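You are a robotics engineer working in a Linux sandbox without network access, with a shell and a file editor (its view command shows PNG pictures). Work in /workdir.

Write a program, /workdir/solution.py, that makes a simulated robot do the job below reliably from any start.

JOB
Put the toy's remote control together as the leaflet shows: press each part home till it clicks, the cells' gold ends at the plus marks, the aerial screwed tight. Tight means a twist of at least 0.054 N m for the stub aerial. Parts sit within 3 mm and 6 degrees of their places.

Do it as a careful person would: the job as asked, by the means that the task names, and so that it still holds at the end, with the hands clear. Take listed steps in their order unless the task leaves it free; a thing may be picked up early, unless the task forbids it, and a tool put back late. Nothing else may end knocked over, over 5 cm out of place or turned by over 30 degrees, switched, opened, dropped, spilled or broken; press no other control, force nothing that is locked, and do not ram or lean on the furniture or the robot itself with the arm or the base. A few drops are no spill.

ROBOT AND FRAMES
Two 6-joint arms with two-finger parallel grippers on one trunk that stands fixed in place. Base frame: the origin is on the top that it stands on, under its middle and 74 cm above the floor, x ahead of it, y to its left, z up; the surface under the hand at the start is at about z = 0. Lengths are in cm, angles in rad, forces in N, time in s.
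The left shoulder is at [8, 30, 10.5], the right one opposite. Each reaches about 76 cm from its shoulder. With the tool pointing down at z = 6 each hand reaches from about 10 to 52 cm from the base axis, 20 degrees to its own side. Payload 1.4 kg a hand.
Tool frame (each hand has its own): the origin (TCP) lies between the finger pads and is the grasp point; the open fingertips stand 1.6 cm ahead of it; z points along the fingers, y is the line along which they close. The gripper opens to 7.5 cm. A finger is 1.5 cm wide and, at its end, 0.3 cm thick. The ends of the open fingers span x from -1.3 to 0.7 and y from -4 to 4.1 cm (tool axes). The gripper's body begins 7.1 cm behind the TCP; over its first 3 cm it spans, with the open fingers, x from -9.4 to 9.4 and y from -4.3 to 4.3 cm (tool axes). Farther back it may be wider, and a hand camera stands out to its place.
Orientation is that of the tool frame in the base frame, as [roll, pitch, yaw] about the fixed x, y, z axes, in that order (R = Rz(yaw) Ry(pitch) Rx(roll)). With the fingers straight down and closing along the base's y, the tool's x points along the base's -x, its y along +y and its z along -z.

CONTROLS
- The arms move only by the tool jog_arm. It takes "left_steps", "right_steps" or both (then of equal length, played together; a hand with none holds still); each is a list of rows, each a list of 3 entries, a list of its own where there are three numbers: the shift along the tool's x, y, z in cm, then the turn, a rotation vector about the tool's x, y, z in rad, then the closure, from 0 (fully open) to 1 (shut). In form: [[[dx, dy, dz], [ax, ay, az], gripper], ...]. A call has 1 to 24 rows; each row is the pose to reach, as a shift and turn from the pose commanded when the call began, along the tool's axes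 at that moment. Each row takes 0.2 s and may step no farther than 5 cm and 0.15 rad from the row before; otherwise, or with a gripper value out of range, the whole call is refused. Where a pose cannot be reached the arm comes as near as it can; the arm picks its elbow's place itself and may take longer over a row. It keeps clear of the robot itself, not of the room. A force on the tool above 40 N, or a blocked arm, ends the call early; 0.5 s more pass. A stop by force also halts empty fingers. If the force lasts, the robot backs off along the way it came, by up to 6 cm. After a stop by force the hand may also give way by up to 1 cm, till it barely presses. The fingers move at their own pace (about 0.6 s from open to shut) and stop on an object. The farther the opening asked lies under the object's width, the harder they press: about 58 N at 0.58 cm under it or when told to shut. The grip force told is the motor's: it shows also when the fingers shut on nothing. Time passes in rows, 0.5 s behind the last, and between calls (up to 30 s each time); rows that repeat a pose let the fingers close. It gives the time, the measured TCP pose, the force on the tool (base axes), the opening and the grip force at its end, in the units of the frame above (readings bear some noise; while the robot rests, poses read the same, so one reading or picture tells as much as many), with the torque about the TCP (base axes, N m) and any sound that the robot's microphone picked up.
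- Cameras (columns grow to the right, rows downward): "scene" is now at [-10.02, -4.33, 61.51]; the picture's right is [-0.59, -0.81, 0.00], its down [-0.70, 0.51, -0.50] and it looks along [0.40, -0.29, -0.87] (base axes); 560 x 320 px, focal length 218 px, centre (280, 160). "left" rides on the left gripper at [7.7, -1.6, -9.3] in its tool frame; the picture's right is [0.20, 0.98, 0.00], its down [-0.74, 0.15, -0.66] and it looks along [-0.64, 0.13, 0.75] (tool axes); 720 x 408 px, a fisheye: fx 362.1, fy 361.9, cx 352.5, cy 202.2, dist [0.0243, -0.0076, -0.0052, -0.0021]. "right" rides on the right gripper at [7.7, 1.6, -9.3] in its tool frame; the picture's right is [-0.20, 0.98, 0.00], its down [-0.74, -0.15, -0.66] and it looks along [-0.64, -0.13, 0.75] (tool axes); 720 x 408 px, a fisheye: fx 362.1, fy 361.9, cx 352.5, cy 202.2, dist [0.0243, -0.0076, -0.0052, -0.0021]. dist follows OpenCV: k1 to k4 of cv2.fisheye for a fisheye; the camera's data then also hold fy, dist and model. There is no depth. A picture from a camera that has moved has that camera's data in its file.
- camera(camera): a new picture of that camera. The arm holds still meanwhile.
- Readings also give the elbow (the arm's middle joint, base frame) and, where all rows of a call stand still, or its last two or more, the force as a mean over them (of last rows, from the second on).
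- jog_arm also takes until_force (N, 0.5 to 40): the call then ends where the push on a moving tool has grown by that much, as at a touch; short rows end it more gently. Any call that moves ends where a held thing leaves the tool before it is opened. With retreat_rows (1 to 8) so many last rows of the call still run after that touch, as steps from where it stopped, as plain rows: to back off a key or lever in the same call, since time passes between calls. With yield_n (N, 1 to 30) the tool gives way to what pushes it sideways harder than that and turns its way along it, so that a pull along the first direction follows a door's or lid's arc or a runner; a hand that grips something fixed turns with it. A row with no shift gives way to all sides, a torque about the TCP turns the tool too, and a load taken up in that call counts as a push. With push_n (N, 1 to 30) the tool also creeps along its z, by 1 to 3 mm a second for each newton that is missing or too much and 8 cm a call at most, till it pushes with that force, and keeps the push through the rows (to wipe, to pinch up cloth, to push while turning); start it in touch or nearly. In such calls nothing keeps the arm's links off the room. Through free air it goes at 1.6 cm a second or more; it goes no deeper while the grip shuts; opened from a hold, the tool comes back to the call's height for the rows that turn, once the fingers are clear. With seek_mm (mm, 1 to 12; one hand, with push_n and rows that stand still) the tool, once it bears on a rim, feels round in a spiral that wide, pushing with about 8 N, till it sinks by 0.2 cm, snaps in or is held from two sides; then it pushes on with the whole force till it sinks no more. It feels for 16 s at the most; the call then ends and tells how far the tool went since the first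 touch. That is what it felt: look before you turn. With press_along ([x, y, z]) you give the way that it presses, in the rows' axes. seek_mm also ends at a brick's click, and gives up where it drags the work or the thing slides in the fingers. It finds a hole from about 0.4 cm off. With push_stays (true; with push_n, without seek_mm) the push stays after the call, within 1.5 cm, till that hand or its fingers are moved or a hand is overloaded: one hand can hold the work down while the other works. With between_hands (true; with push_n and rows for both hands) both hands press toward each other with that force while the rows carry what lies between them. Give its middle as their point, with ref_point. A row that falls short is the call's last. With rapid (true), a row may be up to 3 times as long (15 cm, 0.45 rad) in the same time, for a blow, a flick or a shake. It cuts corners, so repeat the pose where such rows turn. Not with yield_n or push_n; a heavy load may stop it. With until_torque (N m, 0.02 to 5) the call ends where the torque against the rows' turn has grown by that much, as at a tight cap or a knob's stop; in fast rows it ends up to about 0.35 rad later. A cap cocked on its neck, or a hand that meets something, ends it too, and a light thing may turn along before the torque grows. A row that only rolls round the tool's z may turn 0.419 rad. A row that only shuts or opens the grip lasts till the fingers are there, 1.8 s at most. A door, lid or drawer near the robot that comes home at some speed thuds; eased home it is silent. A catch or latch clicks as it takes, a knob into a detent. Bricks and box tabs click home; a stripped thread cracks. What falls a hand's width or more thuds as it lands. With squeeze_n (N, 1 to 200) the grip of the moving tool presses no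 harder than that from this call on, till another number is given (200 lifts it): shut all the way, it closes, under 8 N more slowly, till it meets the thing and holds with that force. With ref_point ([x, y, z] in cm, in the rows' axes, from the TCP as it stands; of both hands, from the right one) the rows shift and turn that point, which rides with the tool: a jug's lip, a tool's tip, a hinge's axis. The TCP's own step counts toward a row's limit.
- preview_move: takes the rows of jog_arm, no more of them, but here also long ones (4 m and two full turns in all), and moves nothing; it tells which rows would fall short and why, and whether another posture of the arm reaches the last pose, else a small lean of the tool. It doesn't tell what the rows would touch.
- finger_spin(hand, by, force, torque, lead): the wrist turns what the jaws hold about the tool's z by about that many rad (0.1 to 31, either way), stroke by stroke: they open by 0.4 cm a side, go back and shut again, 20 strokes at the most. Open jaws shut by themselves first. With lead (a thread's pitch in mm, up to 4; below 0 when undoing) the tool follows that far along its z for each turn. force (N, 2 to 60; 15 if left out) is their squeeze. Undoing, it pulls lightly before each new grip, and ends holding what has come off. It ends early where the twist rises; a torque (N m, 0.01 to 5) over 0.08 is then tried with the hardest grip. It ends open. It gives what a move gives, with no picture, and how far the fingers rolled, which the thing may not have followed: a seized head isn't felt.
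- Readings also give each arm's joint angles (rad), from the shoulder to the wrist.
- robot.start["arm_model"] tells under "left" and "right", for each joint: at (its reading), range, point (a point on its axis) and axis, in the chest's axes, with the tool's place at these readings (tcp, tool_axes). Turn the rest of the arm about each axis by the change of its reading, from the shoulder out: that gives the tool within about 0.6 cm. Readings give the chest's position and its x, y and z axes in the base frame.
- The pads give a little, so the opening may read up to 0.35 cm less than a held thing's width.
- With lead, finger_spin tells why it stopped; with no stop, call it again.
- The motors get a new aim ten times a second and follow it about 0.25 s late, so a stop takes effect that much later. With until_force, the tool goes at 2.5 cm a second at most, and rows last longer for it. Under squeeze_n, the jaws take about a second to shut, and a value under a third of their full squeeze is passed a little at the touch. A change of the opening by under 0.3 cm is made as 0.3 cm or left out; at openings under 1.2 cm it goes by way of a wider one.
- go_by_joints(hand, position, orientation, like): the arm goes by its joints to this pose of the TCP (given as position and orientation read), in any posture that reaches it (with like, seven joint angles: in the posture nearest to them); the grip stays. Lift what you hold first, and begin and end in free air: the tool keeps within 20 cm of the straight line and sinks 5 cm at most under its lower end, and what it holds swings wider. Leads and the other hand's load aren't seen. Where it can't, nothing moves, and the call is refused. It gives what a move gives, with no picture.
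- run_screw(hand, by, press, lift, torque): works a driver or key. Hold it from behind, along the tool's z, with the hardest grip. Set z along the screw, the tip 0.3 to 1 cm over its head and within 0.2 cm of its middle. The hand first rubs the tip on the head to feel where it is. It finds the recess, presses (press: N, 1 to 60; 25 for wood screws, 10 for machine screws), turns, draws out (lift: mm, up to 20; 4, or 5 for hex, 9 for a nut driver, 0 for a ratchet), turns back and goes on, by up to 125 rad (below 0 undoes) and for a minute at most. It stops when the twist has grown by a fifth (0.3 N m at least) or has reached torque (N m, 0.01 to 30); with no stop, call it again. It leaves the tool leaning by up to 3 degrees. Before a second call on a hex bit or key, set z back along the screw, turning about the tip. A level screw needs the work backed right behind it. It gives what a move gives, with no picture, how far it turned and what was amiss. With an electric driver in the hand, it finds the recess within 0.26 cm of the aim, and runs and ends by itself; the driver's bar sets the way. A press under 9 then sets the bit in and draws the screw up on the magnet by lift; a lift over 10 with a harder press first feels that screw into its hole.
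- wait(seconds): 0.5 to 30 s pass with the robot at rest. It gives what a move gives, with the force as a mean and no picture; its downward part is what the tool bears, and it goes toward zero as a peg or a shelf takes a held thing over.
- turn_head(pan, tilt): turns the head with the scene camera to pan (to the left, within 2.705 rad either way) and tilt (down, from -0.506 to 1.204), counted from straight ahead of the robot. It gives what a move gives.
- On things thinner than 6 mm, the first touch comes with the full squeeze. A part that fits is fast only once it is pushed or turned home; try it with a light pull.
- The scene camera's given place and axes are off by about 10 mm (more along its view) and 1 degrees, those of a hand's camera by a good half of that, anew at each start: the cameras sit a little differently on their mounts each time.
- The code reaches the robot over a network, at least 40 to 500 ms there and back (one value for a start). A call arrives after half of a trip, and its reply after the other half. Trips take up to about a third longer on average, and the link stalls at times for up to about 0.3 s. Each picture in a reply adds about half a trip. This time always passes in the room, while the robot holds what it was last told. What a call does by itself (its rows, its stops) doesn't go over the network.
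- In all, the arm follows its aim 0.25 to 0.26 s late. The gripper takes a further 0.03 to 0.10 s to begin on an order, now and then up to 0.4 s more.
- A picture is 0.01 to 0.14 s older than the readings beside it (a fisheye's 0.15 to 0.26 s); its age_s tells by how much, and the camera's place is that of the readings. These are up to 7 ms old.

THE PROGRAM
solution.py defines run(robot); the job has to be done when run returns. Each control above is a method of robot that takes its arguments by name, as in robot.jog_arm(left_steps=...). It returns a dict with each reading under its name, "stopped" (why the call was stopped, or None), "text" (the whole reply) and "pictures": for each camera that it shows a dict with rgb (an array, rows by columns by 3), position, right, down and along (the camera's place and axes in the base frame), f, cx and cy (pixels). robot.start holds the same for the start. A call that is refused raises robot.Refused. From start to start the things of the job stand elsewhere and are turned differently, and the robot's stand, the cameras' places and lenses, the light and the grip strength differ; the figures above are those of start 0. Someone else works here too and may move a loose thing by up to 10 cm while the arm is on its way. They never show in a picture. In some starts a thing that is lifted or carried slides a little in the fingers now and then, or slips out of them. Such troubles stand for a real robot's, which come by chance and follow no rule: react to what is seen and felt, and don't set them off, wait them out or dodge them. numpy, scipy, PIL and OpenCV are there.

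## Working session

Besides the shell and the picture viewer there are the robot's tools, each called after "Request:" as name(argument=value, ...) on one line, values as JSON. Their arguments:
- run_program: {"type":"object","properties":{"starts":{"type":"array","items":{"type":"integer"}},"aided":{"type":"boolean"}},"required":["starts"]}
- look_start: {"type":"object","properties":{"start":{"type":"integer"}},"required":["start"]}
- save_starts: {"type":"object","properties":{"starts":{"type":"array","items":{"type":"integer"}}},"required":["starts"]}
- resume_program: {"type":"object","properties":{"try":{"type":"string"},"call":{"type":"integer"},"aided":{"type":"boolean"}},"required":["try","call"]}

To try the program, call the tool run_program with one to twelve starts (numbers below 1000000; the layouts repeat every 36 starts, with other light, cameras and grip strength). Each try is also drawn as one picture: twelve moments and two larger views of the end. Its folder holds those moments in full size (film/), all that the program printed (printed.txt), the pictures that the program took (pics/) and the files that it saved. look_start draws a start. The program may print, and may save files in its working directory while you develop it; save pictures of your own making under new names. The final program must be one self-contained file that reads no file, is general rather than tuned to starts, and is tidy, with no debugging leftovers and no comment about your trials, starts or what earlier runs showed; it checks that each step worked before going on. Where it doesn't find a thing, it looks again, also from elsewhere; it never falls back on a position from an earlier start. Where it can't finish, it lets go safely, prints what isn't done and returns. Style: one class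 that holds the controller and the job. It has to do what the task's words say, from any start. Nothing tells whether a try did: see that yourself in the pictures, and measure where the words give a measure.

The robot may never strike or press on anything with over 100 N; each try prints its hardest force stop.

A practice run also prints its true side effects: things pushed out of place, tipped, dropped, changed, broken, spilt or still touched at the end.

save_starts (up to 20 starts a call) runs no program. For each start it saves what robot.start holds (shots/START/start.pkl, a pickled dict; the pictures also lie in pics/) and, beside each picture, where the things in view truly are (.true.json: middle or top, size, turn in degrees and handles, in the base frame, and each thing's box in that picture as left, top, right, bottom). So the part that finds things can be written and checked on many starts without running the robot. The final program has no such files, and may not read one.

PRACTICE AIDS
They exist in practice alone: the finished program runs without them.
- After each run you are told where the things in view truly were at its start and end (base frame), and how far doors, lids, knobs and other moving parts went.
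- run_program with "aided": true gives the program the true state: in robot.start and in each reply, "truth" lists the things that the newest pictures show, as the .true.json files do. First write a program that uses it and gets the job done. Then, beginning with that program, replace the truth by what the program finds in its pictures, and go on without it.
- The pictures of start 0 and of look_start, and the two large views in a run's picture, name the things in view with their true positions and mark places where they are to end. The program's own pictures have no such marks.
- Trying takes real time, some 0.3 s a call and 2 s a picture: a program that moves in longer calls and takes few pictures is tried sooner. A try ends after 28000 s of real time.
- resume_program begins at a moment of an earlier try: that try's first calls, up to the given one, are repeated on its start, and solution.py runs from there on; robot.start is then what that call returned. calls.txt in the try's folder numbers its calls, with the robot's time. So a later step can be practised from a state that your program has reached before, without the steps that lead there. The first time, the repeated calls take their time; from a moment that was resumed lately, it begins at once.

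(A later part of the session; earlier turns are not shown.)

```bash
cd /workdir && cat src/h_handle.py
```

```text
    # ------------------------------------------------------------ picking and placing

    def aim(self, arm, point, **view):
        """Points a hand's camera at a spot, with the fingers out of the way; tells whether that could be done."""
        if arm.closure > 0.8 and arm.held is None:
            self.set_opening(arm, 3)
        tool = self.vantage(arm, point, **view)
        try:
            return tool is not None and not self.travel(arm, tool)
        except RuntimeError:
            return False

    def look_at(self, arm, thing, **view):
        if self.aim(arm, carry(thing.pose, (0, 0, 0.5)), **view):
            return self.locate(self.snap(arm), thing, 3.0, 0.3, anywhere=True)
        return None

    def touch(self, arm, force=2.5, rows=6):
        """Creeps straight down till the tool bears with that force."""
        self.jog(arm, [np.zeros(6)] * rows, push_n=force, press_along=(-self.tool(arm)[2, :3]).tolist())

    def bear(self, arm, start, end, turn=0.0):
        """Takes the downward force at the fingertips from start to end, and turns them clockwise about the upright.

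        Each joint is aimed as far beyond its place as the force will bend it, so that the push stays straight.
        """
        tool = self.tool(arm)
        tips = pose(carry(tool, (0.05, 0, TIP)))
        shares = np.r_[np.linspace(0, 1, max(5, int(turn / 0.125) + 2)), 1, 1]
        joints = backward(arm, np.array([tips @ flat(0, 0, 0, -turn * share) @ inverse(tips) @ tool for share in shares]))
        joints -= [(start + share * (end - start)) * jacobian(arm, posture, tips[:3, 3])[2] / STIFFNESS
                   for share, posture in zip(shares, joints)]
        poses = forward(arm, joints - arm.bias)
        return not self.jog(arm, [offset(poses[0], row) for row in poses[1:]])["stopped"]

    def press(self, arm, forces):
        """Presses on what the tool touches, harder and harder till something clicks, and eases off again."""
        clicks, load = self.clicks, 0
        for force in forces:
            load = force if self.bear(arm, load, force) else 0
            if self.clicks > clicks or not load:
                break
        if forces:
            self.bear(arm, load, 0)
        return self.clicks > clicks

    def lowest_tip(self, arm):
        corners = [(x, side * (self.opening(arm) / 2 + 0.15), TIP) for x in (-0.3, 0.7) for side in (1, -1)]
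        return carry(self.tool(arm), corners)[:, 2].min()

    def sight(self, arm, thing, floor=None):
        """Finds a thing anew from where the hand is, keeping the turn that the plan counts on."""
        before = thing.pose
        if self.locate(self.snap(arm, floor), thing, anywhere=True) is None:
            raise RuntimeError(f"the {thing.name} is not where it was")
        turn = yaw_of(thing.pose) - yaw_of(before)
        period = thing.kind.period
        self.put(thing, thing.pose @ flat(0, 0, 0, (wrap(turn, period) if period else 0) - turn))

    def pick(self, thing, plan):
        arm, hold = plan.arm, plan.hold
        self.set_opening(arm, plan.opening)
        self.travel(arm, shifted(thing.pose @ plan.approach, thing.kind.lift * EZ))
        planned = thing.pose
        for height in (2.2, 0.2 if hold.feels else 0.0):
            self.sight(arm, thing)
            if np.linalg.norm(offset(planned, thing.pose) * (1, 1, 0, 0, 0, 6)) > 2.5:
                raise RuntimeError(f"the {thing.name} has been moved")
            self.move(arm, shifted(thing.pose @ plan.approach, height * EZ), within=0.15)
        if hold.feels:
            self.touch(arm)
            self.sight(arm, thing, self.lowest_tip(arm) - hold.ground)
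            self.move(arm, thing.pose @ plan.approach, within=0.15)
        self.grip(arm, GRIP)
        in_tool = inverse(self.tool(arm)) @ thing.pose
        self.trace("hold", offset(inverse(hold.tool), in_tool))
        if abs(self.opening(arm) - hold.width + 0.1) > 0.35:
            raise RuntimeError(f"the grip on the {thing.name} failed")
        ideal = inverse(hold.tool)
        slip = np.r_[(in_tool - ideal)[:3, 3], rotvec(in_tool[:3, :3] @ ideal[:3, :3].T)] * (1, 0, 1, 0, 1, 0)
        arm.held, thing.holder, thing.group = thing, arm.hand, None
        thing.in_tool = thing.anchor = pose(ideal[:3, 3] + slip[:3], rotation(slip[3:]) @ ideal[:3, :3])
        self.rise(arm, 4.5)

    def set_down(self, arm, goal):
        """Sets the part in the fingers on the table."""
        part = arm.held
        tool = goal @ inverse(part.in_tool)
        self.travel(arm, shifted(tool, 4.5 * EZ))
        self.move(arm, shifted(tool, 0.7 * EZ))
        self.touch(arm)
        self.let_go(arm, 1.2)
        self.rise(arm, part.kind.lift)

    def check_held(self, shot, carried):
        """Measures how the part sits in the fingers; one that has been carried may have slid."""
        part = shot.arm.held
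        result = self.measure_held(shot)
        if part.kind.high[0] > 2 and (carried or result.merit < 1.2) or carried and result.merit < 1.2:
            wider = self.measure_held(shot, True)
            if wider.merit > result.merit + 0.15:
                result, part.anchor = wider, shot.arm.mount @ wider.pose
        part.in_tool = shot.arm.mount @ result.pose

    def compare(self, arm, seat, carried=False):
        """How far the part in the fingers is from a pose in the case's frame, by one picture of both."""
        shot = self.snap(arm)
        if self.locate(shot, self.case, anywhere=True) is None:
            raise RuntimeError("the case is not where it was")
        self.check_held(shot, carried)
        miss = offset(self.case.pose @ seat, self.tool(arm) @ arm.held.in_tool)
        self.trace("miss", miss)
        return miss

    def stroke(self, arm, goal, lift=1.6):
        """Lifts the tool and lowers it to the goal. The joints' friction acts alike in every stroke, so it cancels."""
        start = self.tool(arm)
        top = pose((*goal[:2, 3], max(goal[2, 3] + lift, start[2, 3])), goal[:3, :3])
        raised = pose((*start[:2, 3], top[2, 3]), start[:3, :3])
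        poses = np.vstack([[start], glide(start, raised, 2), glide(raised, top, 3), glide(top, goal, 6), [goal]])
        joints = backward(arm, poses)
        if leeway(arm, joints).min() < -0.01:
            raise RuntimeError("a pose is out of reach")
        poses = forward(arm, joints - arm.bias)
        self.jog(arm, [offset(poses[0], row) for row in poses[1:]])

    def steer(self, arm, seat, tolerance, tries, moves):
        """Brings the part in the fingers to a pose in the case's frame."""
        for _ in range(tries):
            moves(arm, self.case.pose @ seat @ inverse(arm.held.in_tool))
            miss = self.compare(arm, seat, True)
            if np.hypot(miss[0], abs(miss[1]) + arm.held.kind.high[0] * abs(miss[5])) < tolerance:
                return

    def learn_depth(self, arm, excess):
        """The part bore on something that much earlier than expected: it lies farther along the line of sight."""
        part = arm.held
        sight = part.in_tool[:3, 3] - arm.mount[:3, 3]
        part.in_tool = part.anchor = shifted(part.in_tool, sight * excess / -(self.tool(arm)[2, :3] @ sight))

    def height(self, arm, seat):
        """How far the part in the fingers is above its seat, by the last picture and the readings since."""
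        return offset(self.case.pose @ seat, self.tool(arm) @ arm.held.in_tool)[2]

    def approach(self, arm, place, seat):
        """Brings the part in the fingers to just above its place."""
        for _ in range(3):
            self.travel(arm, shifted(self.case.pose @ seat @ inverse(arm.held.in_tool), max(4.5, place.rim + 3) * EZ))
            if np.linalg.norm(self.compare(arm, seat, True)[:2]) < 2:
                break
        self.steer(arm, shifted(seat, (place.rim + 1.4) * EZ), 0.5, 3, self.move)
        self.steer(arm, shifted(seat, (place.rim + 0.35) * EZ), 0.12, 3, self.stroke)

    def tap(self, arm, goal):
        self.stroke(arm, goal)
        self.touch(arm, 3.5)

    def insert(self, arm, place, seat):
        """Taps the part on its place till it sinks onto its pins and presses it; tells whether it has clicked."""
        part = arm.held
        spots = lattice(np.eye(3), (0.4, 0.4, 0), (16, 16, 0))
        odds = (1 + (spots ** 2).sum(1) / 0.15 ** 2) ** -2.5
        level = place.rim - 0.2
        for _ in range(14):
            aim = spots[(np.exp(-((spots[:, None] - spots) ** 2).sum(2) / 0.1 ** 2) @ odds).argmax()]
            self.tap(arm, self.case.pose @ seat @ pose(aim + level * EZ) @ inverse(part.in_tool))
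            miss = self.compare(arm, seat)
            level = miss[2]
            if level < place.entered or np.linalg.norm(miss[:2] - aim[:2]) < 0.1:
                if self.press(arm, place.pushes[:1]):
                    return True
                if self.height(arm, seat) < place.entered:
                    return self.press(arm, place.pushes[1:])
                level = self.compare(arm, seat)[2]
            odds *= 1 - 0.75 * np.exp(-(((spots[:, :2] - miss[:2]) ** 2).sum(1) / 0.11 ** 2) ** 2)
            if part.kind.high[0] < 2:
                excess = np.clip(0.7 * (level - place.rim), -0.2, 0.3)
                self.learn_depth(arm, excess)
                level -= excess
        raise RuntimeError(f"the {part.name} does not go onto its pins")

    def let_go(self, arm, extra=0.7):
        part = arm.held
        self.put(part, self.tool(arm) @ part.in_tool)
        opening = min(self.opening(arm) + extra, 7.5)
        for _ in range(3):
            if not self.set_opening(arm, opening)["stopped"] and self.opening(arm) > opening - 0.3:
                break
        arm.held = part.holder = part.group = None

    # ------------------------------------------------------------ working with shut fingertips

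    def hover(self, tools, extra, skip):
        """Brings shut fingers over the handiest of some tool poses in the case's frame; gives the arm and that pose."""
        costs = [self.awkwardness(arm, self.case.pose @ tools, 0.0, skip) + extra for arm in self.arms.values()]
        if not np.isfinite(np.min(costs)):
            raise RuntimeError("no hand gets there")
        hand, way = np.unravel_index(np.argmin(costs), np.shape(costs))
        arm = self.arms[HANDS[hand]]
        self.grip(arm, GRIP)
        self.travel(arm, shifted(self.case.pose @ tools[way], 5 * EZ))
        self.sight(arm, self.case)
        self.move(arm, shifted(self.case.pose @ tools[way], 2.0 * EZ))
        self.sight(arm, self.case)
        return arm, tools[way]

    def push_home(self, spot, skip):
        """Presses on a point given in the case's frame, till something clicks."""
        tools = np.array([flat(*spot) @ grasp(0, 0, yaw) @ pose((0.05 - TIP_X, 0, 0)) for yaw in ROUND])
        arm, tool = self.hover(tools, abs(np.sin(ROUND)), skip)
        self.stroke(arm, shifted(self.case.pose @ tool, 0.7 * EZ))
        self.touch(arm)
        clicked = self.press(arm, PUSHES)
        self.rise(arm, 4.5)
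        return clicked

    def shove(self, wall):
        """Pushes what sticks out over a wall of the case flush with it; the wall's x points outward."""
        turns = np.array([0, 0.25, -0.25, 0.5, -0.5])
        arm, tool = self.hover(np.array([wall @ flat(1.8, 0, 0, turn) @ grasp(0, 0.45, 0) for turn in turns]), 2 * abs(turns), [])
        self.move(arm, self.case.pose @ tool)
        self.sight(arm, self.case)
        start = self.case.pose @ tool
        self.move(arm, shifted(start, -1.4 * (self.case.pose @ wall)[:3, 0]), 0.15)
        self.move(arm, start, within=0.6)
        self.rise(arm, 5)

    # ------------------------------------------------------------ the aerial's thread

    def on_stud(self, yaw):
        """The tool with its fingertips around the aerial's foot; at yaw 0 they flare away from the knob beside it."""
        return self.case.pose @ flat(STUD, BOARD_ROW) @ grasp(0, 3.4, yaw)

    def sweep(self, arm):
        """The first and the last yaw of the longest clockwise stroke that the arm can make on the aerial."""
        yaws = np.arange(1.8, -1.9, -0.2)
        costs = self.awkwardness(arm, np.array([self.on_stud(yaw) for yaw in yaws]), 2.0, self.remote(), 1.5)
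        spans = [(a, b) for a in range(len(yaws)) for b in range(a, min(a + 13, len(yaws))) if (costs[a:b + 1] < 1.3).all()]
        a, b = max(spans, key=lambda span: span[1] - span[0] - 0.01 * abs(yaws[span[0]] + yaws[span[1]]), default=(0, 0))
        return yaws[a], yaws[b]

    def regrip(self, arm, yaw):
        self.set_opening(arm, 2.0)
        self.move(arm, shifted(self.tool(arm), 1.2 * EZ), within=1)
        self.move(arm, shifted(self.on_stud(yaw), 1.2 * EZ), within=0.3)
        self.sight(arm, self.case)
        self.move(arm, self.on_stud(yaw), within=0.15)
        self.grip(arm, GRIP)
        if abs(self.opening(arm) - 1.28) > 0.25:
            raise RuntimeError("the fingers missed the aerial")

    def twist(self, arm):
        return np.mean([self.call("wait", seconds=0.5)[arm.hand + "_torque"][2] for _ in range(8)])

    def screw(self, arm):
        """Turns the aerial down its thread till it is tight, and gives the twist that it took.

        The hand bears down meanwhile, which keeps the case from turning along. The twist is counted
        from what is read while the thread runs free.
        """
        free, left = [], THREAD - 0.7
        while left > 0.05:
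            span = yaw_of(inverse(self.on_stud(self.sweep(arm)[1])) @ self.tool(arm))
            turn, before = min(max(-span, 0.4), left), yaw_of(self.case.pose)
            self.bear(arm, 0, 10)
            self.bear(arm, 10, 10, turn)
            free.append(self.twist(arm))
            self.bear(arm, 10, 0)
            self.regrip(arm, self.sweep(arm)[0])
            left = left - turn if wrap(before - yaw_of(self.case.pose)) < 0.5 * turn + 0.1 else 0
        self.trace("free", np.round(free, 3))
        most, before = 0, yaw_of(self.case.pose)
        for _ in range(16):
            self.bear(arm, 0, 19)
            for _ in range(4):
                self.bear(arm, 19, 19, 0.12)
                most = max(most, self.twist(arm) - np.median(free))
                self.trace("twist", round(most, 3))
                if most > 1.5 * TIGHT:
                    break
            self.bear(arm, 19, 0)
            if most > 1.5 * TIGHT or most > 1.2 * TIGHT and wrap(before - yaw_of(self.case.pose)) > 0.3:
                break
            self.regrip(arm, self.sweep(arm)[0])
        return most
```

```bash
cd /workdir && cat src/i_find.py src/j_job.py
```

```text
    # ------------------------------------------------------------ finding things

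    def photograph_room(self):
        shots = []
        for pan in (0, 0.8, -0.8):
            self.call("turn_head", pan=pan, tilt=1.05)
            picture = self.call("camera", camera="scene")["pictures"]["scene"]
            shots.append(develop(picture, table_colour(picture), camera_of(picture)))
            shots[-1].hidden = self.blocked(shots[-1], [])
        return shots

    def calibrate_head(self, shots):
        """Corrects the place of the head's camera by the things that the hands have found."""
        middle = flat(25, 0)
        solids = sum([moved(inverse(middle) @ t.pose, t.kind.solids) for t in self.things], [])
        given = inverse(shots[0].camera) @ middle
        _, guess = search(shots[0], solids, [NAVY, ORANGE, PALE], given, lattice(np.eye(3), (4, 4, 0), (8, 8, 0)), count=3000)
        fitted = fit([(shots[0], solids, [])], guess, belief(given, [2, 2, 1.5, 0.02, 0.02, 0.02]), (5, 4, 3, 2, 1.5)).pose
        for shot in shots:
            shot.camera = shot.camera @ given @ inverse(fitted)

    def map_room(self, shots):
        """Finds the leaflet and the table's edges; there are walls at two of these and a neighbour's table at the third."""
        views = np.array([ground_view(shot) for shot in shots])
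        bare = views.sum(0) / np.maximum((views != 0).sum(0), 1)
        table, (depth, width) = table_frame(bare)
        inside = (abs(carry(inverse(table), GROUND)[..., :2]) < (depth, width)).all(-1)
        leaflet = leaflet_frame(bare * inside, yaw_of(table))
        self.room = [(leaflet, (0, -21, -9), (19, 21, 6)), (leaflet, (2.5, -21, -9), (16, 21, 27)),
                     (table, (depth, -200, -9), (200, 200, 99)), (table, (-200, -200, -9), (200, -width, 99)),
                     (table, (-200, width + 5, -9), (200, 200, 28)), (table, (-200, width, -9), (200, 200, -1)),
                     (table, (-200, -200, -9), (-depth, 200, -1))]

    def nearest_arms(self, point):
        return sorted(self.arms.values(), key=lambda arm: np.linalg.norm(arm.points[0, :2] - point[:2]))

    def scan(self, shot, wanted):
        """Takes from a picture the large things that are known already, and the wanted ones that it shows."""
        view = inverse(shot.camera)
        for thing in self.things:
            if thing.pose is None or thing.holder or thing.seated is not None:
                continue
            middle = carry(view, thing.pose[:3, 3])
            twin = any(t.name == thing.name for t in wanted)
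            if (thing.name in LARGE or twin) and np.linalg.norm(middle) < 50 and look_up(shot, project(shot.lens, middle))[2]:
                self.locate(shot, thing, 3.0)
        for thing in wanted:
            if thing.pose is None:
                self.locate(shot, thing, anywhere=True)

    def search_table(self, wanted):
        """Looks over the table with the hands' cameras, bit by bit, till the wanted things are found."""
        reach = np.min([np.linalg.norm(GROUND - arm.points[0] * (1, 1, 0), axis=2) for arm in self.arms.values()], 0)
        worth = ((box_gaps(self.room + self.stand, GROUND - 1.5 * EZ) > 0) & (reach > 7) & (reach < 56)) * np.exp(
            -(np.linalg.norm(GROUND - (25, -5, 0), axis=2) / 45) ** 2)
        for distance, heading in ((33, 0.0), (27, 0.9), (27, -0.9)):
            unseen = worth.copy()
            for _ in range(16):
                if all(thing.pose is not None for thing in wanted):
                    return
                density = cv2.GaussianBlur(unseen, (0, 0), 6) * (unseen > 0)
                if density.max() < 0.04:
                    break
                point = GROUND.reshape(-1, 3)[density.argmax()]
                unseen[np.linalg.norm(GROUND - point, axis=2) < 5] = 0
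                arm = self.nearest_arms(point)[0]
                if self.aim(arm, point, distance=distance, heading=heading):
                    shot = self.snap(arm)
                    self.scan(shot, wanted)
                    shot.hidden |= self.blocked(shot, self.room[:2])
                    clear = (ground_view(shot) != 0) & (np.linalg.norm(GROUND - shot.camera[:3, 3], axis=2) < distance + 11)
                    unseen[cv2.erode(clear.astype(np.uint8), np.ones((5, 5), np.uint8)) > 0] = 0
        missing = [thing.name for thing in wanted if thing.pose is None]
        if missing:
            raise RuntimeError("not found: " + ", ".join(missing))

    def find(self, thing):
        """Looks at a thing from close by; if it isn't there, looks from elsewhere and then over the whole table."""
        for _ in range(2):
            if thing.pose is None:
                self.search_table([thing])
            near, far = self.nearest_arms(thing.pose[:2, 3])
            for arm, view in ((near, {}), (near, dict(distance=28, heading=1.0)), (far, dict(distance=26)),
                              (near, dict(distance=28, heading=-1.0))):
                if self.look_at(arm, thing, **view):
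                    return
            thing.pose = thing.group = None
        raise RuntimeError(f"the {thing.name} is lost")

    def tune(self, arm):
        """Looks at a large thing from several postures, which tells how far the joints' readings are off."""
        sightings = 0
        for thing in sorted(self.things[:len(LARGE)], key=lambda t: abs(np.linalg.norm(t.pose[:2, 3] - arm.points[0, :2]) - 28)
                            + 8 * (t is self.rest)):
            for heading, lean, distance in ((0, (0, 0.1), 27), (1.3, (0.3, 0.3), 27), (-1.3, (-0.3, -0.1), 27),
                                            (0, (0, 0.5), 30), (0.4, (0, -0.1), 25)):
                sightings += self.look_at(arm, thing, distance=distance, heading=heading, lean=lean) is not None
            if sightings >= 4:
                arm.caution = 0.0
                return
        raise RuntimeError(f"the {arm.hand} hand's camera shows too little")

    def survey(self):
        for arm in self.arms.values():
            self.calibrate_camera(arm, self.robot.start["pictures"][arm.hand])
        shots = self.photograph_room()
        self.map_room(shots)
        for arm in self.arms.values():
            self.rise(arm, 5)
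        self.search_table(self.things[:len(LARGE)])
        for arm in self.arms.values():
            self.tune(arm)
        self.search_table(self.things)
        self.calibrate_head(shots)
        self.map_room(shots)

    # ------------------------------------------------------------ the job

    def station_costs(self, poses):
        """How awkward the work would be with the case at each of the poses."""
        spots = [(x, y, 2.0, yaw) for x, y in ((4.1, BOARD_ROW), (-4.1, BOARD_ROW), (2.8, CELL_ROW), (-2.8, CELL_ROW))
                 for yaw in (0, PI)]
        spots += [(9.3, CELL_ROW, 0.5, 0), (-9.3, CELL_ROW, 0.5, PI), (0, -4.9, 0.5, -PI / 2)]
        spots += [(STUD, BOARD_ROW, 3.4, yaw) for yaw in np.arange(-1.8, 1.9, 0.45)]
        tools = (poses[:, None] @ np.array([flat(x, y) @ grasp(0, z, yaw) for x, y, z, yaw in spots])).reshape(-1, 4, 4)
        costs = np.array([self.awkwardness(arm, tools, 2.5, self.remote()).reshape(len(poses), -1) for arm in self.arms.values()])
        parts = np.minimum(costs[..., 0:8:2], costs[..., 1:8:2])
        turning = (costs[..., 11:] < 1.3).sum(2).max(0)
        return (np.minimum(parts.min(0), 6).sum(1) + 0.3 * np.minimum(parts.max(0), 3).sum(1)
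                + np.minimum(costs[..., 8:11].min(0), 2).sum(1) / 2 + 0.6 * np.maximum(6 - turning, 0) ** 1.5)

    def settle_case(self, patience):
        """Moves the case to where both hands can work on it, unless it lies about as well where it is."""
        self.find(self.case)
        spots = []
        for poses in self.free_spots(self.case):
            if len(spots) < 9 and all(np.linalg.norm(poses[0][:2, 3] - other[0][:2, 3]) > 3.5 for other in spots):
                spots.append(poses)
        poses = np.vstack([self.case.pose[None]] + spots)
        costs = self.station_costs(poses)
        self.trace("station", (costs[0], costs.min(), poses[costs.argmin()][:2, 3], yaw_of(poses[costs.argmin()])))
        if costs[0] > costs.min() + patience:
            better = costs < costs.min() + patience / 2
            plan = self.fetch(self.case, poses[better], self.remote(), extra=2 * costs[better])
            self.set_down(plan.arm, poses[better][plan.goal])
            self.find(self.case)

    def demands(self, place):
        """The seats in which a part may be put on a place, what lies in the fingers' way there, and how tool poses suit."""
        period = KINDS[place.name].period or PI / 6
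        seats = [place.pose @ flat(0, 0, 0, yaw) for yaw in np.arange(0, 2 * PI - 0.01, period)]
        if place.name == "cell":
            plus = self.plus[int(place.pose[0, 3] < 0)]
            if abs(plus) < 0.3:
                raise RuntimeError("the plus mark can't be made out")
            seats = [place.pose @ flat(0, 0, 0, PI * (plus < 0))]
        sweeps = {hand: self.sweep(arm) for hand, arm in self.arms.items() if place.name == "aerial"}

        def suits(arm, tools):
            yaws = np.arctan2(*-(inverse(self.case.pose) @ tools)[:, 1::-1, 0].T)
            if sweeps:
                first, last = sweeps[arm.hand]
                return abs(yaws - first) + 3 * (2.4 - first + last)
            return np.where(place.free | (abs(np.sin(yaws)) < 0.3), 0.0, np.inf)

        tilt = pose(place.pose[:3, 3], place.tilt * EX) @ pose(-place.pose[:3, 3])
        return Rec(seats=seats, tilt=tilt, goals=self.case.pose @ tilt @ seats, suits=suits,
                   skip=[t for t in self.remote() if t.name != "aerial"])

    def stand_up(self, part, demands):
        """Tips a lying switch over its lower edge till it falls onto its base."""
        upright = new_thing("switch")
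        onward = self.place_costs(upright, demands.goals, demands.skip, demands.suits).min(0)
        spots = []
        for poses in self.free_spots(part, part.pose[:2, 3]) [:1] + self.free_spots(part):
            if len(spots) < 5 and all(np.linalg.norm(poses[0][:2, 3] - other[0][:2, 3]) > 5 for other in spots):
                spots.append(poses)
        poses = np.vstack(spots)
        further = (self.place_costs(upright, poses, [part]) + onward + [hold.cost for hold in GRASPS["switch"]]).min((1, 2))
        tipped = [pose((0, -1, 0), lean * EX) @ pose((0, 1, 0)) @ inverse(LYING) for lean in (0.37, 0.55)]
        goals = (poses[:, None] @ tipped).reshape(-1, 4, 4)
        plan = self.fetch(part, goals, extra=np.repeat(np.minimum(further, 5), 2))
        self.set_down(plan.arm, goals[plan.goal])
        part.name, part.kind, part.pose = upright.name, upright.kind, poses[plan.goal // 2]
        self.find(part)

    def bring(self, part, place):
        """Takes a part to its place and puts it on its pins."""
        self.find(part)
        demands = self.demands(place)
        if part.name == "lying switch":
            self.stand_up(part, demands)
        plan = self.fetch(part, demands.goals, demands.skip, demands.suits)
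        arm, seat = plan.arm, demands.seats[plan.goal]
        part.in_tool = part.anchor = part.in_tool @ inverse(demands.tilt @ seat) @ seat
        self.approach(arm, place, seat)
        if place.entered is None:
            self.steer(arm, shifted(seat, place.rim * EZ), 0.07, 5, self.tap)
        else:
            part.fast = self.insert(arm, place, seat)
        if part.name == "aerial":
            arm.held = part.holder = None
            part.seated, part.fast = shifted(seat, -0.2 * EZ), True
            self.put(self.case, self.case.pose)
            return
        self.let_go(arm, 0.45 if place.pose[1, 3] < 0 else 0.7)
        part.seated = seat if part.fast or place.spot is None else shifted(seat, 0.4 * EZ)
        self.rise(arm, 4.5)
        self.sight(arm, self.case)

    def square_cover(self, part):
        """Pushes the battery cover, which lies beside its pins, flush with the case."""
        arm = self.nearest_arms(self.case.pose[:2, 3])[0]
        if not self.aim(arm, carry(self.case.pose, (0, CELL_ROW, 2)), distance=18):
            return
        shot = self.snap(arm)
        self.locate(shot, self.case)
        found = self.check_seat(shot, part, flat(0, -1.92, 1.78), (0.3, 0.15, 0.03, 0.01, 0.003, 0.02))
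        along, across = found.miss[0], -found.miss[1] + 7 * abs(found.miss[5])
        if across > 0.05 or abs(along) < 0.08:
            self.shove(flat(0, -3.1, 0, -PI / 2))
        if abs(along) > 0.04:
            self.shove(flat(7.5 * np.sign(along), -1.92, 0, PI * (along < 0)))

    def check_seat(self, shot, part, seat, sigmas):
        """Fits a part near a pose in the case's frame, and tells how far it is from there."""
        view = inverse(shot.camera) @ self.case.pose
        found = self.rate(shot, part, view @ seat, belief(view @ seat, sigmas), (10, 6, 4, 2.5, 1.5), [(self.solids(self.case), view)])
        found.miss = offset(view @ seat, found.pose)
        self.trace("seat", (part.name, round(found.quality, 2), round(found.score, 2), found.miss))
        return found

    def fasten(self, part, place):
        """Makes a part that lies on its place sit home."""
        seat = pose(place.pose[:3, 3], part.seated[:3, :3])
        if place.spot is None:
            arm = min(self.arms.values(), key=lambda a: np.linalg.norm(self.tool(a)[:3, 3] - part.pose[:3, 3]))
            found = self.check_seat(self.snap(arm), part, seat, (0.1, 0.1, 0.05, 0.02, 0.02, 0.02))
            part.fast = found.merit > 0.9 and np.linalg.norm(found.miss[:2]) < 0.25
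        else:
            skip = [t for t in self.remote() if t is part or t.name not in ("aerial", "knob", "switch")]
            part.fast = self.push_home(place.spot, skip)
        if part.fast:
            part.seated = seat
            return
        if part.name == "battery cover":
            self.square_cover(part)
        raise RuntimeError(f"the {part.name} does not sit home")

    def tighten(self, part):
        arm = min(self.arms.values(), key=lambda a: np.linalg.norm(self.tool(a)[:3, 3] - part.pose[:3, 3]))
        twist = self.screw(arm)
        part.seated[2, 3] = 2.63
        self.set_opening(arm, 2.0)
        self.rise(arm, 9)
        if twist < 1.2 * TIGHT:
            raise RuntimeError("the aerial is not tight")

    def fit_part(self, place):
        part = next((t for t in self.things if t.place is place), None)
        if part is None:
            spare = [t for t in self.things if t.place is None and t.name.endswith(place.name)]
            part = min(spare, key=lambda t: np.inf if t.pose is None else np.linalg.norm(t.pose[:2, 3] - self.case.pose[:2, 3]))
            part.place = place
        if part.seated is None:
            self.bring(part, place)
        if part.name == "aerial":
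            self.tighten(part)
        elif not part.fast:
            self.fasten(part, place)

    def free_hands(self):
        """Puts down what a hand still holds, and lifts the hands."""
        for arm in self.arms.values():
            part = arm.held
            if part is not None and self.opening(arm) < 0.6:
                self.let_go(arm, 2.5)
                part.pose, part.seen = flat(*part.pose[:2, 3], part.kind.stand, yaw_of(part.pose)), False
            elif part is not None:
                self.rise(arm, 3)
                self.put_aside(arm)
            elif 0.6 < self.opening(arm) and arm.closure == 1:
                self.set_opening(arm, self.opening(arm) + 0.7)
            if self.tool(arm)[2, 3] < 9:
                self.rise(arm, 10 - self.tool(arm)[2, 3])

    def put_aside(self, arm):
        part = arm.held
        for poses in self.free_spots(part, self.tool(arm)[:2, 3])[::3]:
            costs = self.awkwardness(arm, poses @ inverse(part.in_tool), self.opening(arm) + 1.2, [part])
            if costs.min() < 2:
                return self.set_down(arm, poses[costs.argmin()])
        raise RuntimeError(f"there is no room for the {part.name}")

    def attempt(self, step, *arguments):
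        """Does a step; where it goes wrong, frees the hands, looks for the case again and begins anew."""
        for left in range(7, -1, -1):
            try:
                return step(*arguments)
            except (RuntimeError, ValueError, cv2.error) as trouble:
                self.trace("TROUBLE", trouble)
                self.free_hands()
                if not left:
                    raise
                if self.case.seen:
                    self.find(self.case)

    def work(self):
        done = 0
        try:
            self.attempt(self.survey)
            self.attempt(self.settle_case, 1.5)
            for place in PLACES:
                self.attempt(self.fit_part, place)
                done += 1
            self.free_hands()
        except (RuntimeError, ValueError, cv2.error) as trouble:
            print(f"Stopped because {trouble}. Not done: " + ", ".join(place.name for place in PLACES[done:]))


def run(robot):
    Assembler(robot).work()
```

```bash
cd /workdir && cat dev/devcls.py dev/replay.py dev/mock.py dev/lg.sh dev/show.py; cat dev/x10.py
```

```text
import pickle, time, traceback, os
np.set_printoptions(suppress=True, linewidth=200, precision=2)
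TN = {'remote control case': 'case', 'parts rest': 'rest', 'circuit board': 'board', 'lever switch': 'lying switch', 'horn button': 'button', 'radio module': 'module',
      'face cover': 'face cover', 'lever knob': 'knob', 'stub aerial': 'aerial', 'battery cell': 'cell', 'battery cover': 'battery cover'}
LOG = open('log.txt', 'w')
def log(*a):
    print(*a, file=LOG); LOG.flush()
def fmt(T): return np.r_[T[:3, 3], np.degrees(Rotation.from_matrix(T[:3, :3]).as_euler('xyz'))].round(2).tolist()
def tw(o): return f'{o[:3].round(2).tolist()} {np.degrees(o[3:]).round(1).tolist()}'
class Dev(Assembler):
    n = 0; calls = 0; truth = []
    def call(self, control, **a):
        r = super().call(control, **a); self.calls += 1
        if control == 'camera':
            self.picture = r['pictures'][a['camera']]; self.truth = r.get('truth', [])
        else:
            extra = [l for l in r['text'].split('\n') if not l.startswith(('t:', 'stops so far', 'left_', 'right_', 'chest', 'head', 'left joints', 'right joints'))]
            if extra or r['stopped']: log('   !!', self.calls, r['stopped'], extra)
        return r
    def grip(self, arm, force):
        r = super().grip(arm, force); log('   grip', f'c{self.calls}', self.opening(arm), r[arm.hand + '_gripper_force'], r[arm.hand + '_ft_force']); return r
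    def snap(self, arm, floor=None):
        shot = super().snap(arm, floor); shot.n = self.n; shot.truth = self.truth
        pickle.dump(dict(picture=self.picture, truth=self.truth, reading={k: v for k, v in self.reading.items() if k not in ('pictures', 'arm_model')}, hand=arm.hand, arms=self.arms, things=self.things, call=self.calls), open(f'snap{self.n:03d}.pkl', 'wb'))
        self.n += 1
        return shot
    def locate(self, shot, thing, *a, **k):
        r = super().locate(shot, thing, *a, **k)
        log(f' loc {shot.n} c{self.calls} {shot.arm.hand[0]} {thing.name}', None if r is None else f'q{r.quality:.2f} s{r.score:.2f} n{r.count} {fmt(thing.pose)}')
        if r is not None and shot.floor is not None:
            loose = fit([(shot, thing.kind.solids, [])], r.pose, belief(r.pose, [3, 3, 3, .01, .01, .5]), (2.5, 1.5, 1.5))
            log(f'   floor {shot.floor:.2f} size-based z {(shot.camera @ loose.pose)[2, 3] - shot.floor:.2f} dist {np.linalg.norm(r.pose[:3, 3]):.1f}')
        if r is not None: pickle.dump((thing.name, self.solids(thing), r.pose), open(f'fit{shot.n:03d}.pkl', 'ab'))
        return r
    def measure_held(self, shot, *a, **k):
        r = super().measure_held(shot, *a, **k); p = shot.arm.held
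        log(f' held {shot.n} {p.name} {a} q{r.quality:.2f} s{r.score:.2f} n{r.count} d', tw(np.kron(np.eye(2), p.in_tool[:3, :3]) @ offset(p.in_tool, shot.arm.mount @ r.pose)), 'open', self.opening(shot.arm))
        pickle.dump((p.name, self.solids(p), r.pose), open(f'fit{shot.n:03d}.pkl', 'ab'))
        return r
    def truth_rel(self, name):
        c = [t for t in self.truth if t['name'] == 'remote control case']
        if not c: return None
        C = inverse(flat(*c[0]['centre'][:2], 0, np.radians(c[0]['yaw'])))
        out = [(carry(C, t['centre']).round(2).tolist(), t['foot_top_z'], round(float(wrap(t['yaw'] - c[0]['yaw'], 360))), t['tilt']) for t in self.truth if TN.get(t['name'], '').endswith(name)]
        return [o for o in out if np.linalg.norm(o[0][:2]) < 8]
    def truth_survey(self, things):
        for t in things:
            n = TN.get(t['name'])
            if t['name'] == 'remote control leaflet':
                self.room.append((flat(*t['centre'][:2], 0, np.radians(t['yaw'])), (-21, -9.6, 0), (21, 9.6, 6))); self.room.append((flat(*t['centre'][:2], 0, np.radians(t['yaw'])), (-21, -6, 0), (21, 6, 27)))
            if n is None: continue
            th = new_thing(n, {'board': 1.5, 'aerial': 0.6, 'cell': t['centre'][2]}.get(n, 0.0)); th.pose = flat(*t['centre'][:2], th.height, np.radians(t['yaw']))
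            self.things.append(th)
        self.case = self.get('case')
    def get(self, name, k=0): return [t for t in self.things if t.name == name][k]
    def trace(self, what, value): log('  ', what, tw(value) if isinstance(value, np.ndarray) and value.shape == (6,) else str(value).replace('np.float64', ''))
    def begin(self):
        for h, arm in self.arms.items(): log('cam', self.calibrate_camera(arm, self.robot.start['pictures'][h]))
        seen = {(t['name'], tuple(t['centre'])): t for t in self.robot.start['truth']}
        self.truth_survey(list(seen.values()))
    def tune(self, arm, thing):
        for heading, lean, dist in ((0, (0, .1), 20), (1.3, (.3, .3), 19), (-1.3, (-.3, -.1), 19), (0, (0, .5), 24), (0, (0, -0.1), 16)):
            self.look_at(arm, thing, distance=dist, heading=heading, lean=lean); log('   bias', np.degrees(arm.bias).round(1))
    def state(self, arm, tag):
        r = self.reading; h = arm.hand
        rel = inverse(self.case.pose) @ self.tool(arm) @ arm.held.in_tool if arm.held else inverse(self.case.pose) @ self.tool(arm) @ pose((0, 0, TIP))
        log('  ', tag, f'c{self.calls}', *np.round(fmt(rel), 2), 'F', *r[h + '_ft_force'], 'o', r[h + '_opening'])
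    def compare(self, arm, seat, *a):
        m = super().compare(arm, seat, *a)
        if getattr(self, 'pressed', -9) == self.calls - 1: self.state(arm, 'TAP'); log('      truth', self.truth_rel(arm.held.name), 'case', fmt(self.case.pose))
        return m
    def regrip(self, arm, yaw):
        super().regrip(arm, yaw); log('regrip', self.truth_rel('aerial'), fmt(self.case.pose))
    def checkpoint(self):
        self.call('wait', seconds=0.5)
        ts = [Rec(**{k: v for k, v in vars(t).items() if k != 'kind'}) for t in self.things]
        arms = {h: Rec(**dict(vars(a), held=None if a.held is None else [t is a.held for t in self.things].index(True))) for h, a in self.arms.items()}
        st = {k: v for k, v in vars(self).items() if k not in ('robot', 'things', 'case', 'arms', 'picture', 'truth', 'reading')}
        st.update(things=ts, arms=arms, reading={k: v for k, v in self.reading.items() if k not in ('pictures', 'arm_model')})
        pickle.dump(st, open(f'state{self.calls}.pkl', 'wb')); log('CHECKPOINT', self.calls)
    def touch(self, arm, *a, **k):
        r = super().touch(arm, *a, **k); self.pressed = self.calls; self.state(arm, f'touch'); return r
    def press(self, arm, *a, **k):
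        self.pressing = True; r = super().press(arm, *a, **k); self.pressing = False; self.pressed = self.calls; return r
    pressing = False; clicks = 0
    def jog(self, arm, *a, **k):
        r = super().jog(arm, *a, **k)
        if self.pressing: self.state(arm, 'press')
        return r
STATE = None
def make(robot):
    if STATE is None:
        d = Dev(robot); return d, True
    import base64, zlib
    d = Dev.__new__(Dev); vars(d).update(min([pickle.loads(zlib.decompress(base64.b64decode(s))) for s in STATE], key=lambda s: sum(np.abs(np.subtract(s['reading'][h + '_position'], robot.start[h + '_position'])).sum() for h in HANDS) if 'left_position' in robot.start else 0)); d.robot = robot
    for t in d.things: t.kind = KINDS[t.name]
    for a in d.arms.values(): a.held = None if a.held is None else d.things[a.held]
    d.case = d.get('case'); return d, False
exec(open('/workdir/dev/lib.py').read())
for _f in [''.join(open(f).read() for f in sorted(glob.glob('/workdir/src/[e-y]_*.py')))]: exec(compile(_f,'cls','exec'))
def fmt(T): return np.r_[T[:3, 3], np.degrees(Rotation.from_matrix(T[:3, :3]).as_euler('xyz'))].round(2).tolist()
def load(run,i):
    D=pickle.load(open(f'/workdir/runs/{run}/snap{i:03d}.pkl','rb'))
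    a=Assembler.__new__(Assembler); a.arms=D['arms']; a.things=D['things']; a.reading=D['reading']; a.sightings=[]; a.groups=1000
    for t in a.things: t.kind=KINDS[t.name]
    a.case=[t for t in a.things if t.name=='case'][0]
    a.call=lambda *x,**k:dict(pictures={D['hand']:D['picture']})
    shot=a.snap(a.arms[D['hand']]); a.D=D
    a.get=lambda n,k=0:[t for t in a.things if t.name==n][k]
    return a,shot
def state(run,k):
    a=Assembler.__new__(Assembler); vars(a).update(pickle.load(open(f'/workdir/runs/{run}/state{k}.pkl','rb')))
    for t in a.things: t.kind=KINDS[t.name]
    for m in a.arms.values(): m.held=None if m.held is None else a.things[m.held]
    a.get=lambda n,k=0:[t for t in a.things if t.name==n][k]
    a.case=a.get('case'); return a
import os
TN = {'remote control case': 'case', 'parts rest': 'rest', 'circuit board': 'board', 'lever switch': 'lying switch', 'horn button': 'button', 'radio module': 'module',
      'face cover': 'face cover', 'lever knob': 'knob', 'stub aerial': 'aerial', 'battery cell': 'cell', 'battery cover': 'battery cover'}
def layout(s):
    f='/workdir/dev/layouts.json'
    if os.path.exists(f): return json.load(open(f))[s%36]
    seen={}
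    for c in ['scene','right','left']:
        for t in json.load(open(f'/workdir/shots/{s}/pics/000_{c}.true.json'))['things']: seen[(t['name'],tuple(t['centre']))]=t
    return list(seen.values())
def world(s):
    st=pickle.load(open(f'/workdir/shots/{s}/start.pkl','rb')); a=Assembler(Rec(start=st)); a.call=lambda *x,**k:dict(pictures=st['pictures']); a.trace=lambda *x:None
    for arm in a.arms.values(): arm.caution=0
    for t in sorted(layout(s),key=lambda t:'rest' not in t['name']):
        th=[k for k in a.things if k.name==TN.get(t['name']) and k.pose is None]
        if th: th=th[0]; th.pose=flat(*t['centre'][:2],t['centre'][2] if th.name=='cell' else a.support(th,t['centre'][:2]).height,np.radians(t['yaw'])); th.truth=t; th.seen=True
    a.things=[t for t in a.things if t.pose is not None]
    a.shots=a.photograph_room()[:1]; a.calibrate_head(a.shots); a.map_room(a.shots)
    a.get=lambda n,k=0:[t for t in a.things if t.name==n][k]
    return a
# local kinematic stand-in for the robot (no physics): mock.py start [program]
import sys,os,pickle,json,time
import numpy as np
os.makedirs('/tmp/mock',exist_ok=True)
START=int(sys.argv[1]); PROG=sys.argv[2] if len(sys.argv)>2 else '/workdir/solution.py'
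wd=f'/tmp/mock/{START}'; os.system(f'rm -rf {wd}; mkdir -p {wd}'); os.chdir(wd)
exec(compile(open(PROG).read(),PROG,'exec'))
NAMES={'remote control case': 'case', 'parts rest': 'rest', 'circuit board': 'board', 'lever switch': 'lying switch', 'horn button': 'button', 'radio module': 'module','face cover': 'face cover', 'lever knob': 'knob', 'stub aerial': 'aerial', 'battery cell': 'cell', 'battery cover': 'battery cover'}
def layout(s):
    f='/workdir/dev/layouts.json'
    if os.path.exists(f): return json.load(open(f))[s%36]
    seen={}
    for c in ['scene','right','left']:
        for t in json.load(open(f'/workdir/shots/{s}/pics/000_{c}.true.json'))['things']: seen[(t['name'],tuple(t['centre']))]=t
    return list(seen.values())
SEATZ={'board':1.17,'switch':1.33,'button':1.33,'module':1.33,'face cover':1.15,'knob':3.1,'aerial':3.0,'cell':1.36,'battery cover':1.15}
class Mock:
    class Refused(Exception): pass
    def __init__(s,n):
        st=pickle.load(open(f'/workdir/shots/{n}/start.pkl','rb')); s.st=st; s.t=0; s.truth=layout(n); s.n=0
        s.arms={h:arm_of(st['arm_model'][h],np.array(st['chest position'])) for h in HANDS}
        s.T={h:tool_of(st,h) for h in HANDS}; s.open={h:7.5 for h in HANDS}; s.held={h:None for h in HANDS}
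        X,NOM=pickle.load(open('/workdir/dev/fing.pkl','rb'))[1:]
        s.mount={}
        for h in HANDS:
            a=Rec(hand=h); me=Rec(reading=st,opening=lambda a:7.5); Assembler.calibrate_camera(me,a,st['pictures'][h]); s.mount[h]=a.mount; setattr(s,'white'+h,a.white)
        s.obj=[]
        for t in s.truth:
            k=NAMES.get(t['name'])
            if k: s.obj.append(Rec(name=k,full=t['name'],on=None,T=flat(*t['centre'][:2],{'board':1.5,'aerial':.6,'cell':t['centre'][2]}.get(k,0),np.radians(t['yaw']))))
        s.case=[o for o in s.obj if o.name=='case'][0]
        s.start=dict(st,truth=s.truth)
    def reply(s,**k):
        r=dict(stopped=None,text='t: 0',t=s.t)
        for h in HANDS:
            r.update({h+'_position':s.T[h][:3,3].round(2).tolist(),h+'_orientation':Rotation.from_matrix(s.T[h][:3,:3]).as_euler('xyz').round(3).tolist(),h+'_opening':round(s.open[h],2),h+'_ft_force':[0,0,0],h+'_torque':[0,0,0],h+'_gripper_force':0})
        r.update(k); return r
    def jog_arm(s,left_steps=None,right_steps=None,**k):
        out={}
        for h,rows in (('left',left_steps),('right',right_steps)):
            if not rows: continue
            if len(rows)>24: raise s.Refused('rows')
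            T0=s.T[h]; prev=T0
            for d,a,g in rows:
                T=T0@pose(d,np.array(a,float)); o=offset(prev,T)
                if np.linalg.norm(o[:3])>5 or np.linalg.norm(o[3:])>(0.15 if np.linalg.norm(o[3:5])>1e-3 else 0.419) or not 0<=g<=1: raise s.Refused(f'step {o}')
                if leeway(s.arms[h],backward(s.arms[h],T))<-0.005: out['text']='out of reach'; break
                prev=s.T[h]=T; s.t+=.2
            if s.held[h]: s.held[h][0].T=T@s.held[h][1]; s.follow()
            want=7.5*(1-g)
            if s.held[h] and want>s.open[h]+.05:
                o=s.held[h][0]; s.held[h]=None; s.release(o)
            if not s.held[h]:
                if want<s.open[h]:
                    for o in s.obj:
                        K=KINDS[o.name]; p=carry(inverse(o.T)@T,(0,0,1.4))
                        if o.name!='rest' and o.on is None and (p>K.low-.1).all() and (p<K.high+.1).all():
                            w=GRASPS[o.name][0].width
                            if want<w<s.open[h]+.1: s.held[h]=(o,inverse(T)@o.T); want=w-.1; break
                s.open[h]=want
            if not k and len(rows)==6 and rows[-1]==rows[-2]==rows[-3] and T[2,3]<T0[2,3]-1.5: out['text']='heard: snap'
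            if k.get('push_n'):
                low=lambda S,T:carry(T,np.vstack([np.vstack([x.low,x.high]) for x in S]))[:,2].min()
                gap=low(finger_solids(s.open[h]),T)-.16; rel=carry(inverse(s.case.T)@T,(0,0,1.6)); over=abs(rel[0])<7.5 and abs(rel[1])<3.1
                if s.held[h]:
                    o=s.held[h][0]; gap=min(gap,low(KINDS[o.name].solids,o.T))
                    if over and o is not s.case: gap=o.T[2,3]-SEATZ.get(o.name,0); out['text']='heard: snap'*(k['push_n']>10)
                elif any(o.name in('board','aerial') and o.on is None and np.linalg.norm(o.T[:2,3]-T[:2,3])<3 for o in s.obj): gap-=1.66 if T[2,3]>3.1 else .6
                elif over and s.open[h]<6: gap=min(gap-2.1,2); out['text']='heard: snap'*(k['push_n']>10)
                T=s.T[h]=shifted(T,-gap*EZ)
                if s.held[h]: s.held[h][0].T=T@s.held[h][1]; s.follow()
        return s.reply(**out)
    def follow(s):
        for o in s.obj:
            if o.on is not None: o.T=s.case.T@o.on
    def release(s,o):
        rel=inverse(s.case.T)@o.T
        if o.name=='lying switch' and abs(o.T[2,1])>.6: o.name='switch'; o.T=o.T@LYING; rel=inverse(s.case.T)@o.T
        if o is not s.case and abs(rel[0,3])<7.5 and abs(rel[1,3])<3.1: o.on=rel
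        else: o.T=flat(*o.T[:2,3],.71*(o.name=='cell'),yaw_of(o.T)); s.follow()
    def wait(s,seconds): return s.reply()
    def camera(s,camera):
        if os.environ.get('BLIND'): return dict(stopped=None,text='',pictures={camera:None},truth=[])
        h=camera; p=dict(s.st['pictures'][h]); lens=lens_of(p); C=s.T[h]@s.mount[h]; V=inverse(C)
        rays=rays_of(lens,pixel_grid(lens).reshape(-1,2))
        sc=[(KINDS[o.name].solids+(mark_solids(2.81,1)+mark_solids(-2.81,1) if o.name=='case' else []),V@o.T) for o in s.obj if np.linalg.norm(o.T[:3,3]-C[:3,3])<40]+[(finger_solids(s.open[h]),inverse(s.mount[h]))]
        d,tag,nr,b=cast(sc,rays); tone=np.array([[t[1:4] for t in TONES if t[0]==k][0] for k in range(9)])[tag]
        L=tone[:,0]+np.where(b>=0,0.35*((nr@C[:3,:3].T)@unit((.3,.2,1))-1),0); g=L-(tone[:,1]+tone[:,2])/3
        rgb=(np.exp(np.c_[g+tone[:,1],g,g+tone[:,2]])*getattr(s,'white'+h)-4).reshape(408,720,3)
        p['rgb']=np.clip(cv2.GaussianBlur(rgb,(0,0),.8)+np.random.randn(408,720,3),0,255).astype(np.uint8)
        return dict(stopped=None,text='',pictures={h:p},truth=[])
robot=Mock(START); t0=time.time(); run(robot); print('mock',START,'done in',round(time.time()-t0),'s; robot time',round(robot.t))
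#!/bin/sh
# lg.sh run [extra grep -v pattern]
cat /workdir/runs/$1/log.txt | cut -c1-${3:-200} | grep -v "^    [a-zA-Z~ ]*[~^]\| loc .*q0.[6-9]\| held .*q0.[5-9]\|   miss\|   bias\|^cam ${2:+\|$2}"
# show.py run ids [scale] [crop|auto|full]
exec(open('/workdir/dev/lib.py').read())
d=sys.argv[1]; sc=float(sys.argv[3]) if len(sys.argv)>3 else 1; mode=sys.argv[4] if len(sys.argv)>4 else '100,0,620,260'; ims=[]
for i in sys.argv[2].split(','):
    raw=i.endswith('r'); i=int(i.rstrip('r'))
    D=pickle.load(open(f'{d}/snap{i:03d}.pkl','rb')); arm=D['arms'][D['hand']]; shot=develop(D['picture'],arm.white,None); shot.hidden=paint(shot,finger_solids(D['reading'][D['hand']+'_opening']),inverse(arm.mount),0); F=[]
    try:
        f=open(f'{d}/fit{i:03d}.pkl','rb')
        while not raw: F.append(pickle.load(f))
    except (EOFError,FileNotFoundError): pass
    F=list({n:(n,s,T) for n,s,T in F}.values())
    items=[visible_edges(shot,s,T,[(b[1],b[2]) for b in F if b[0]!=n],0.12/sc).pixels for n,s,T in F]
    crop=None if mode=='auto' and items else [0,0,720,408] if mode in('full','auto') else [int(v) for v in mode.split(',')]
    ims.append(draw(D['picture']['rgb'],items[-1:] if crop is None else items,crop,sc,text=i))
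cv2.imwrite('/workdir/pics/m.png',sheet(ims,1560))

def lie(d, arm, th):
    shot = d.snap(arm); keep = th.seated; th.seated = None; th.holder = 'x'; d.locate(shot, d.case); th.holder = None
    V = inverse(shot.camera) @ d.case.pose
    for z in (1.2, 1.5, 1.8):
        T = V @ flat(0, -1.92, z)
        r = d.rate(shot, th, T, belief(T, [0.3, 0.15, 0.03, 0.01, 0.003, 0.02]), (12, 8, 5, 3, 2, 1.5), [(d.solids(d.case), V)])
        log('  lie', z, round(r.quality, 2), round(r.score, 2), fmt(inverse(V) @ r.pose))
    th.seated = keep; log('truth', d.truth_rel('battery cover'), fmt(d.case.pose))
def run(robot):
    d, fresh = make(robot)
    try:
        th = d.get('battery cover'); lie(d, d.arms['left'], th)
        d.shove(flat(7.5, -1.92)); lie(d, min(d.arms.values(), key=lambda a: np.linalg.norm(d.tool(a)[:3, 3] - d.case.pose[:3, 3])), th); d.checkpoint()
        d.shove(flat(0, -3.1, 0, -PI / 2)); lie(d, min(d.arms.values(), key=lambda a: np.linalg.norm(d.tool(a)[:3, 3] - d.case.pose[:3, 3])), th); d.checkpoint()
        log('push', d.push_home((0, -1.92, 2.8), [t for t in d.remote() if t.name not in ('aerial', 'knob')])); lie(d, min(d.arms.values(), key=lambda a: np.linalg.norm(d.tool(a)[:3, 3] - d.case.pose[:3, 3])), th); d.checkpoint()
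    except Exception: log(traceback.format_exc())
```

```bash
cd /workdir && df -h . | tail -1 && du -sh runs && ls runs | tail -5 && ls runs/037_start61 | head -20 && ls runs/037_start61/pics | head && cat runs/037_start61/calls.txt | head -5 | cut -c1-200; cat runs/037_start61/pics/$(ls runs/037_start61/pics | grep json | tail -1) | head -c 900; cat dev/lib.py; nproc
```

```text
/dev/vda        252G  3.9G   78G   5% /
2.1G	runs
034_start25
035_start61
036_start61
037_start61
038_start61
calls.txt
film
film.png
fit147.pkl
fit148.pkl
fit149.pkl
fit150.pkl
fit151.pkl
fit152.pkl
fit153.pkl
fit154.pkl
fit155.pkl
fit156.pkl
fit157.pkl
fit158.pkl
fit159.pkl
fit160.pkl
fit161.pkl
fit162.pkl
fit163.pkl
848_right.json
848_right.png
852_right.json
852_right.png
855_right.json
855_right.png
863_right.json
863_right.png
869_left.json
869_left.png
1 3.0 s jog_arm
2 3.1 s camera
3 7.4 s jog_arm
4 7.5 s camera
5 13.2 s jog_arm
{"position": [31.97, 1.74, 18.96], "right": [-0.9979, 0.0633, -0.0119], "down": [0.0421, 0.7822, 0.6215], "along": [0.0486, 0.6197, -0.7833], "f": 362.1, "cx": 352.5, "cy": 202.2, "fy": 361.9, "dist": [0.0243, -0.0076, -0.0052, -0.0021], "model": "fisheye", "age_s": 0.171}import sys,pickle,glob,time,json
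np_=__import__('numpy'); np_.set_printoptions(suppress=True,linewidth=200,precision=3)
for _f in sorted(glob.glob('/workdir/src/[a-d]_*.py')): exec(compile(open(_f).read(),_f,'exec'))
def tool_of(r,h): return pose(r[h+'_position'],Rotation.from_euler('xyz',r[h+'_orientation']).as_matrix())
def draw(rgb,items,crop=None,sc=3,gam=0.65,text=''):
    im=(255*(rgb[:,:,::-1]/255.)**gam).astype(np.uint8)
    if crop is None:
        pts=np.vstack(items); crop=[max(0,int(pts[:,0].min())-12),max(0,int(pts[:,1].min())-12),int(pts[:,0].max())+12,int(pts[:,1].max())+12]
    im=cv2.resize(im[crop[1]:crop[3],crop[0]:crop[2]],None,fx=sc,fy=sc,interpolation=cv2.INTER_CUBIC)
    for uv,c in zip(items,[(0,255,255),(255,0,255),(255,255,0),(0,0,255)]*25):
        for u,v in ((uv-crop[:2]+.5)*sc-.5).round().astype(int):
            if 0<=v<im.shape[0] and 0<=u<im.shape[1]: im[v,u]=c
    cv2.putText(im,str(text),(2,12),0,0.42,(255,255,255))
    return im
def sheet(ims,W=1500):
    rows=[];cur=[];w=0
    for im in ims:
        im=im[:,:W]
        if w+im.shape[1]>W: rows.append(cur);cur=[];w=0
        cur.append(im);w+=im.shape[1]
    rows.append(cur); out=[]
    for r in rows:
        h=max(i.shape[0] for i in r); o=np.zeros((h,W,3),np.uint8); x=0
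        for i in r: o[:i.shape[0],x:x+i.shape[1]]=i; x+=i.shape[1]
        out.append(o)
    return np.vstack(out)
PAL=np.array([(90,140,90),(160,40,20),(255,255,255),(0,0,0),(0,0,255),(0,130,255),(255,200,0),(0,255,0),(0,230,230)],np.uint8)
def classes(shot): 
    im=PAL[shot.odds.argmax(0)]; im[shot.odds.max(0)<0.4]=(200,0,200); return im
2
```

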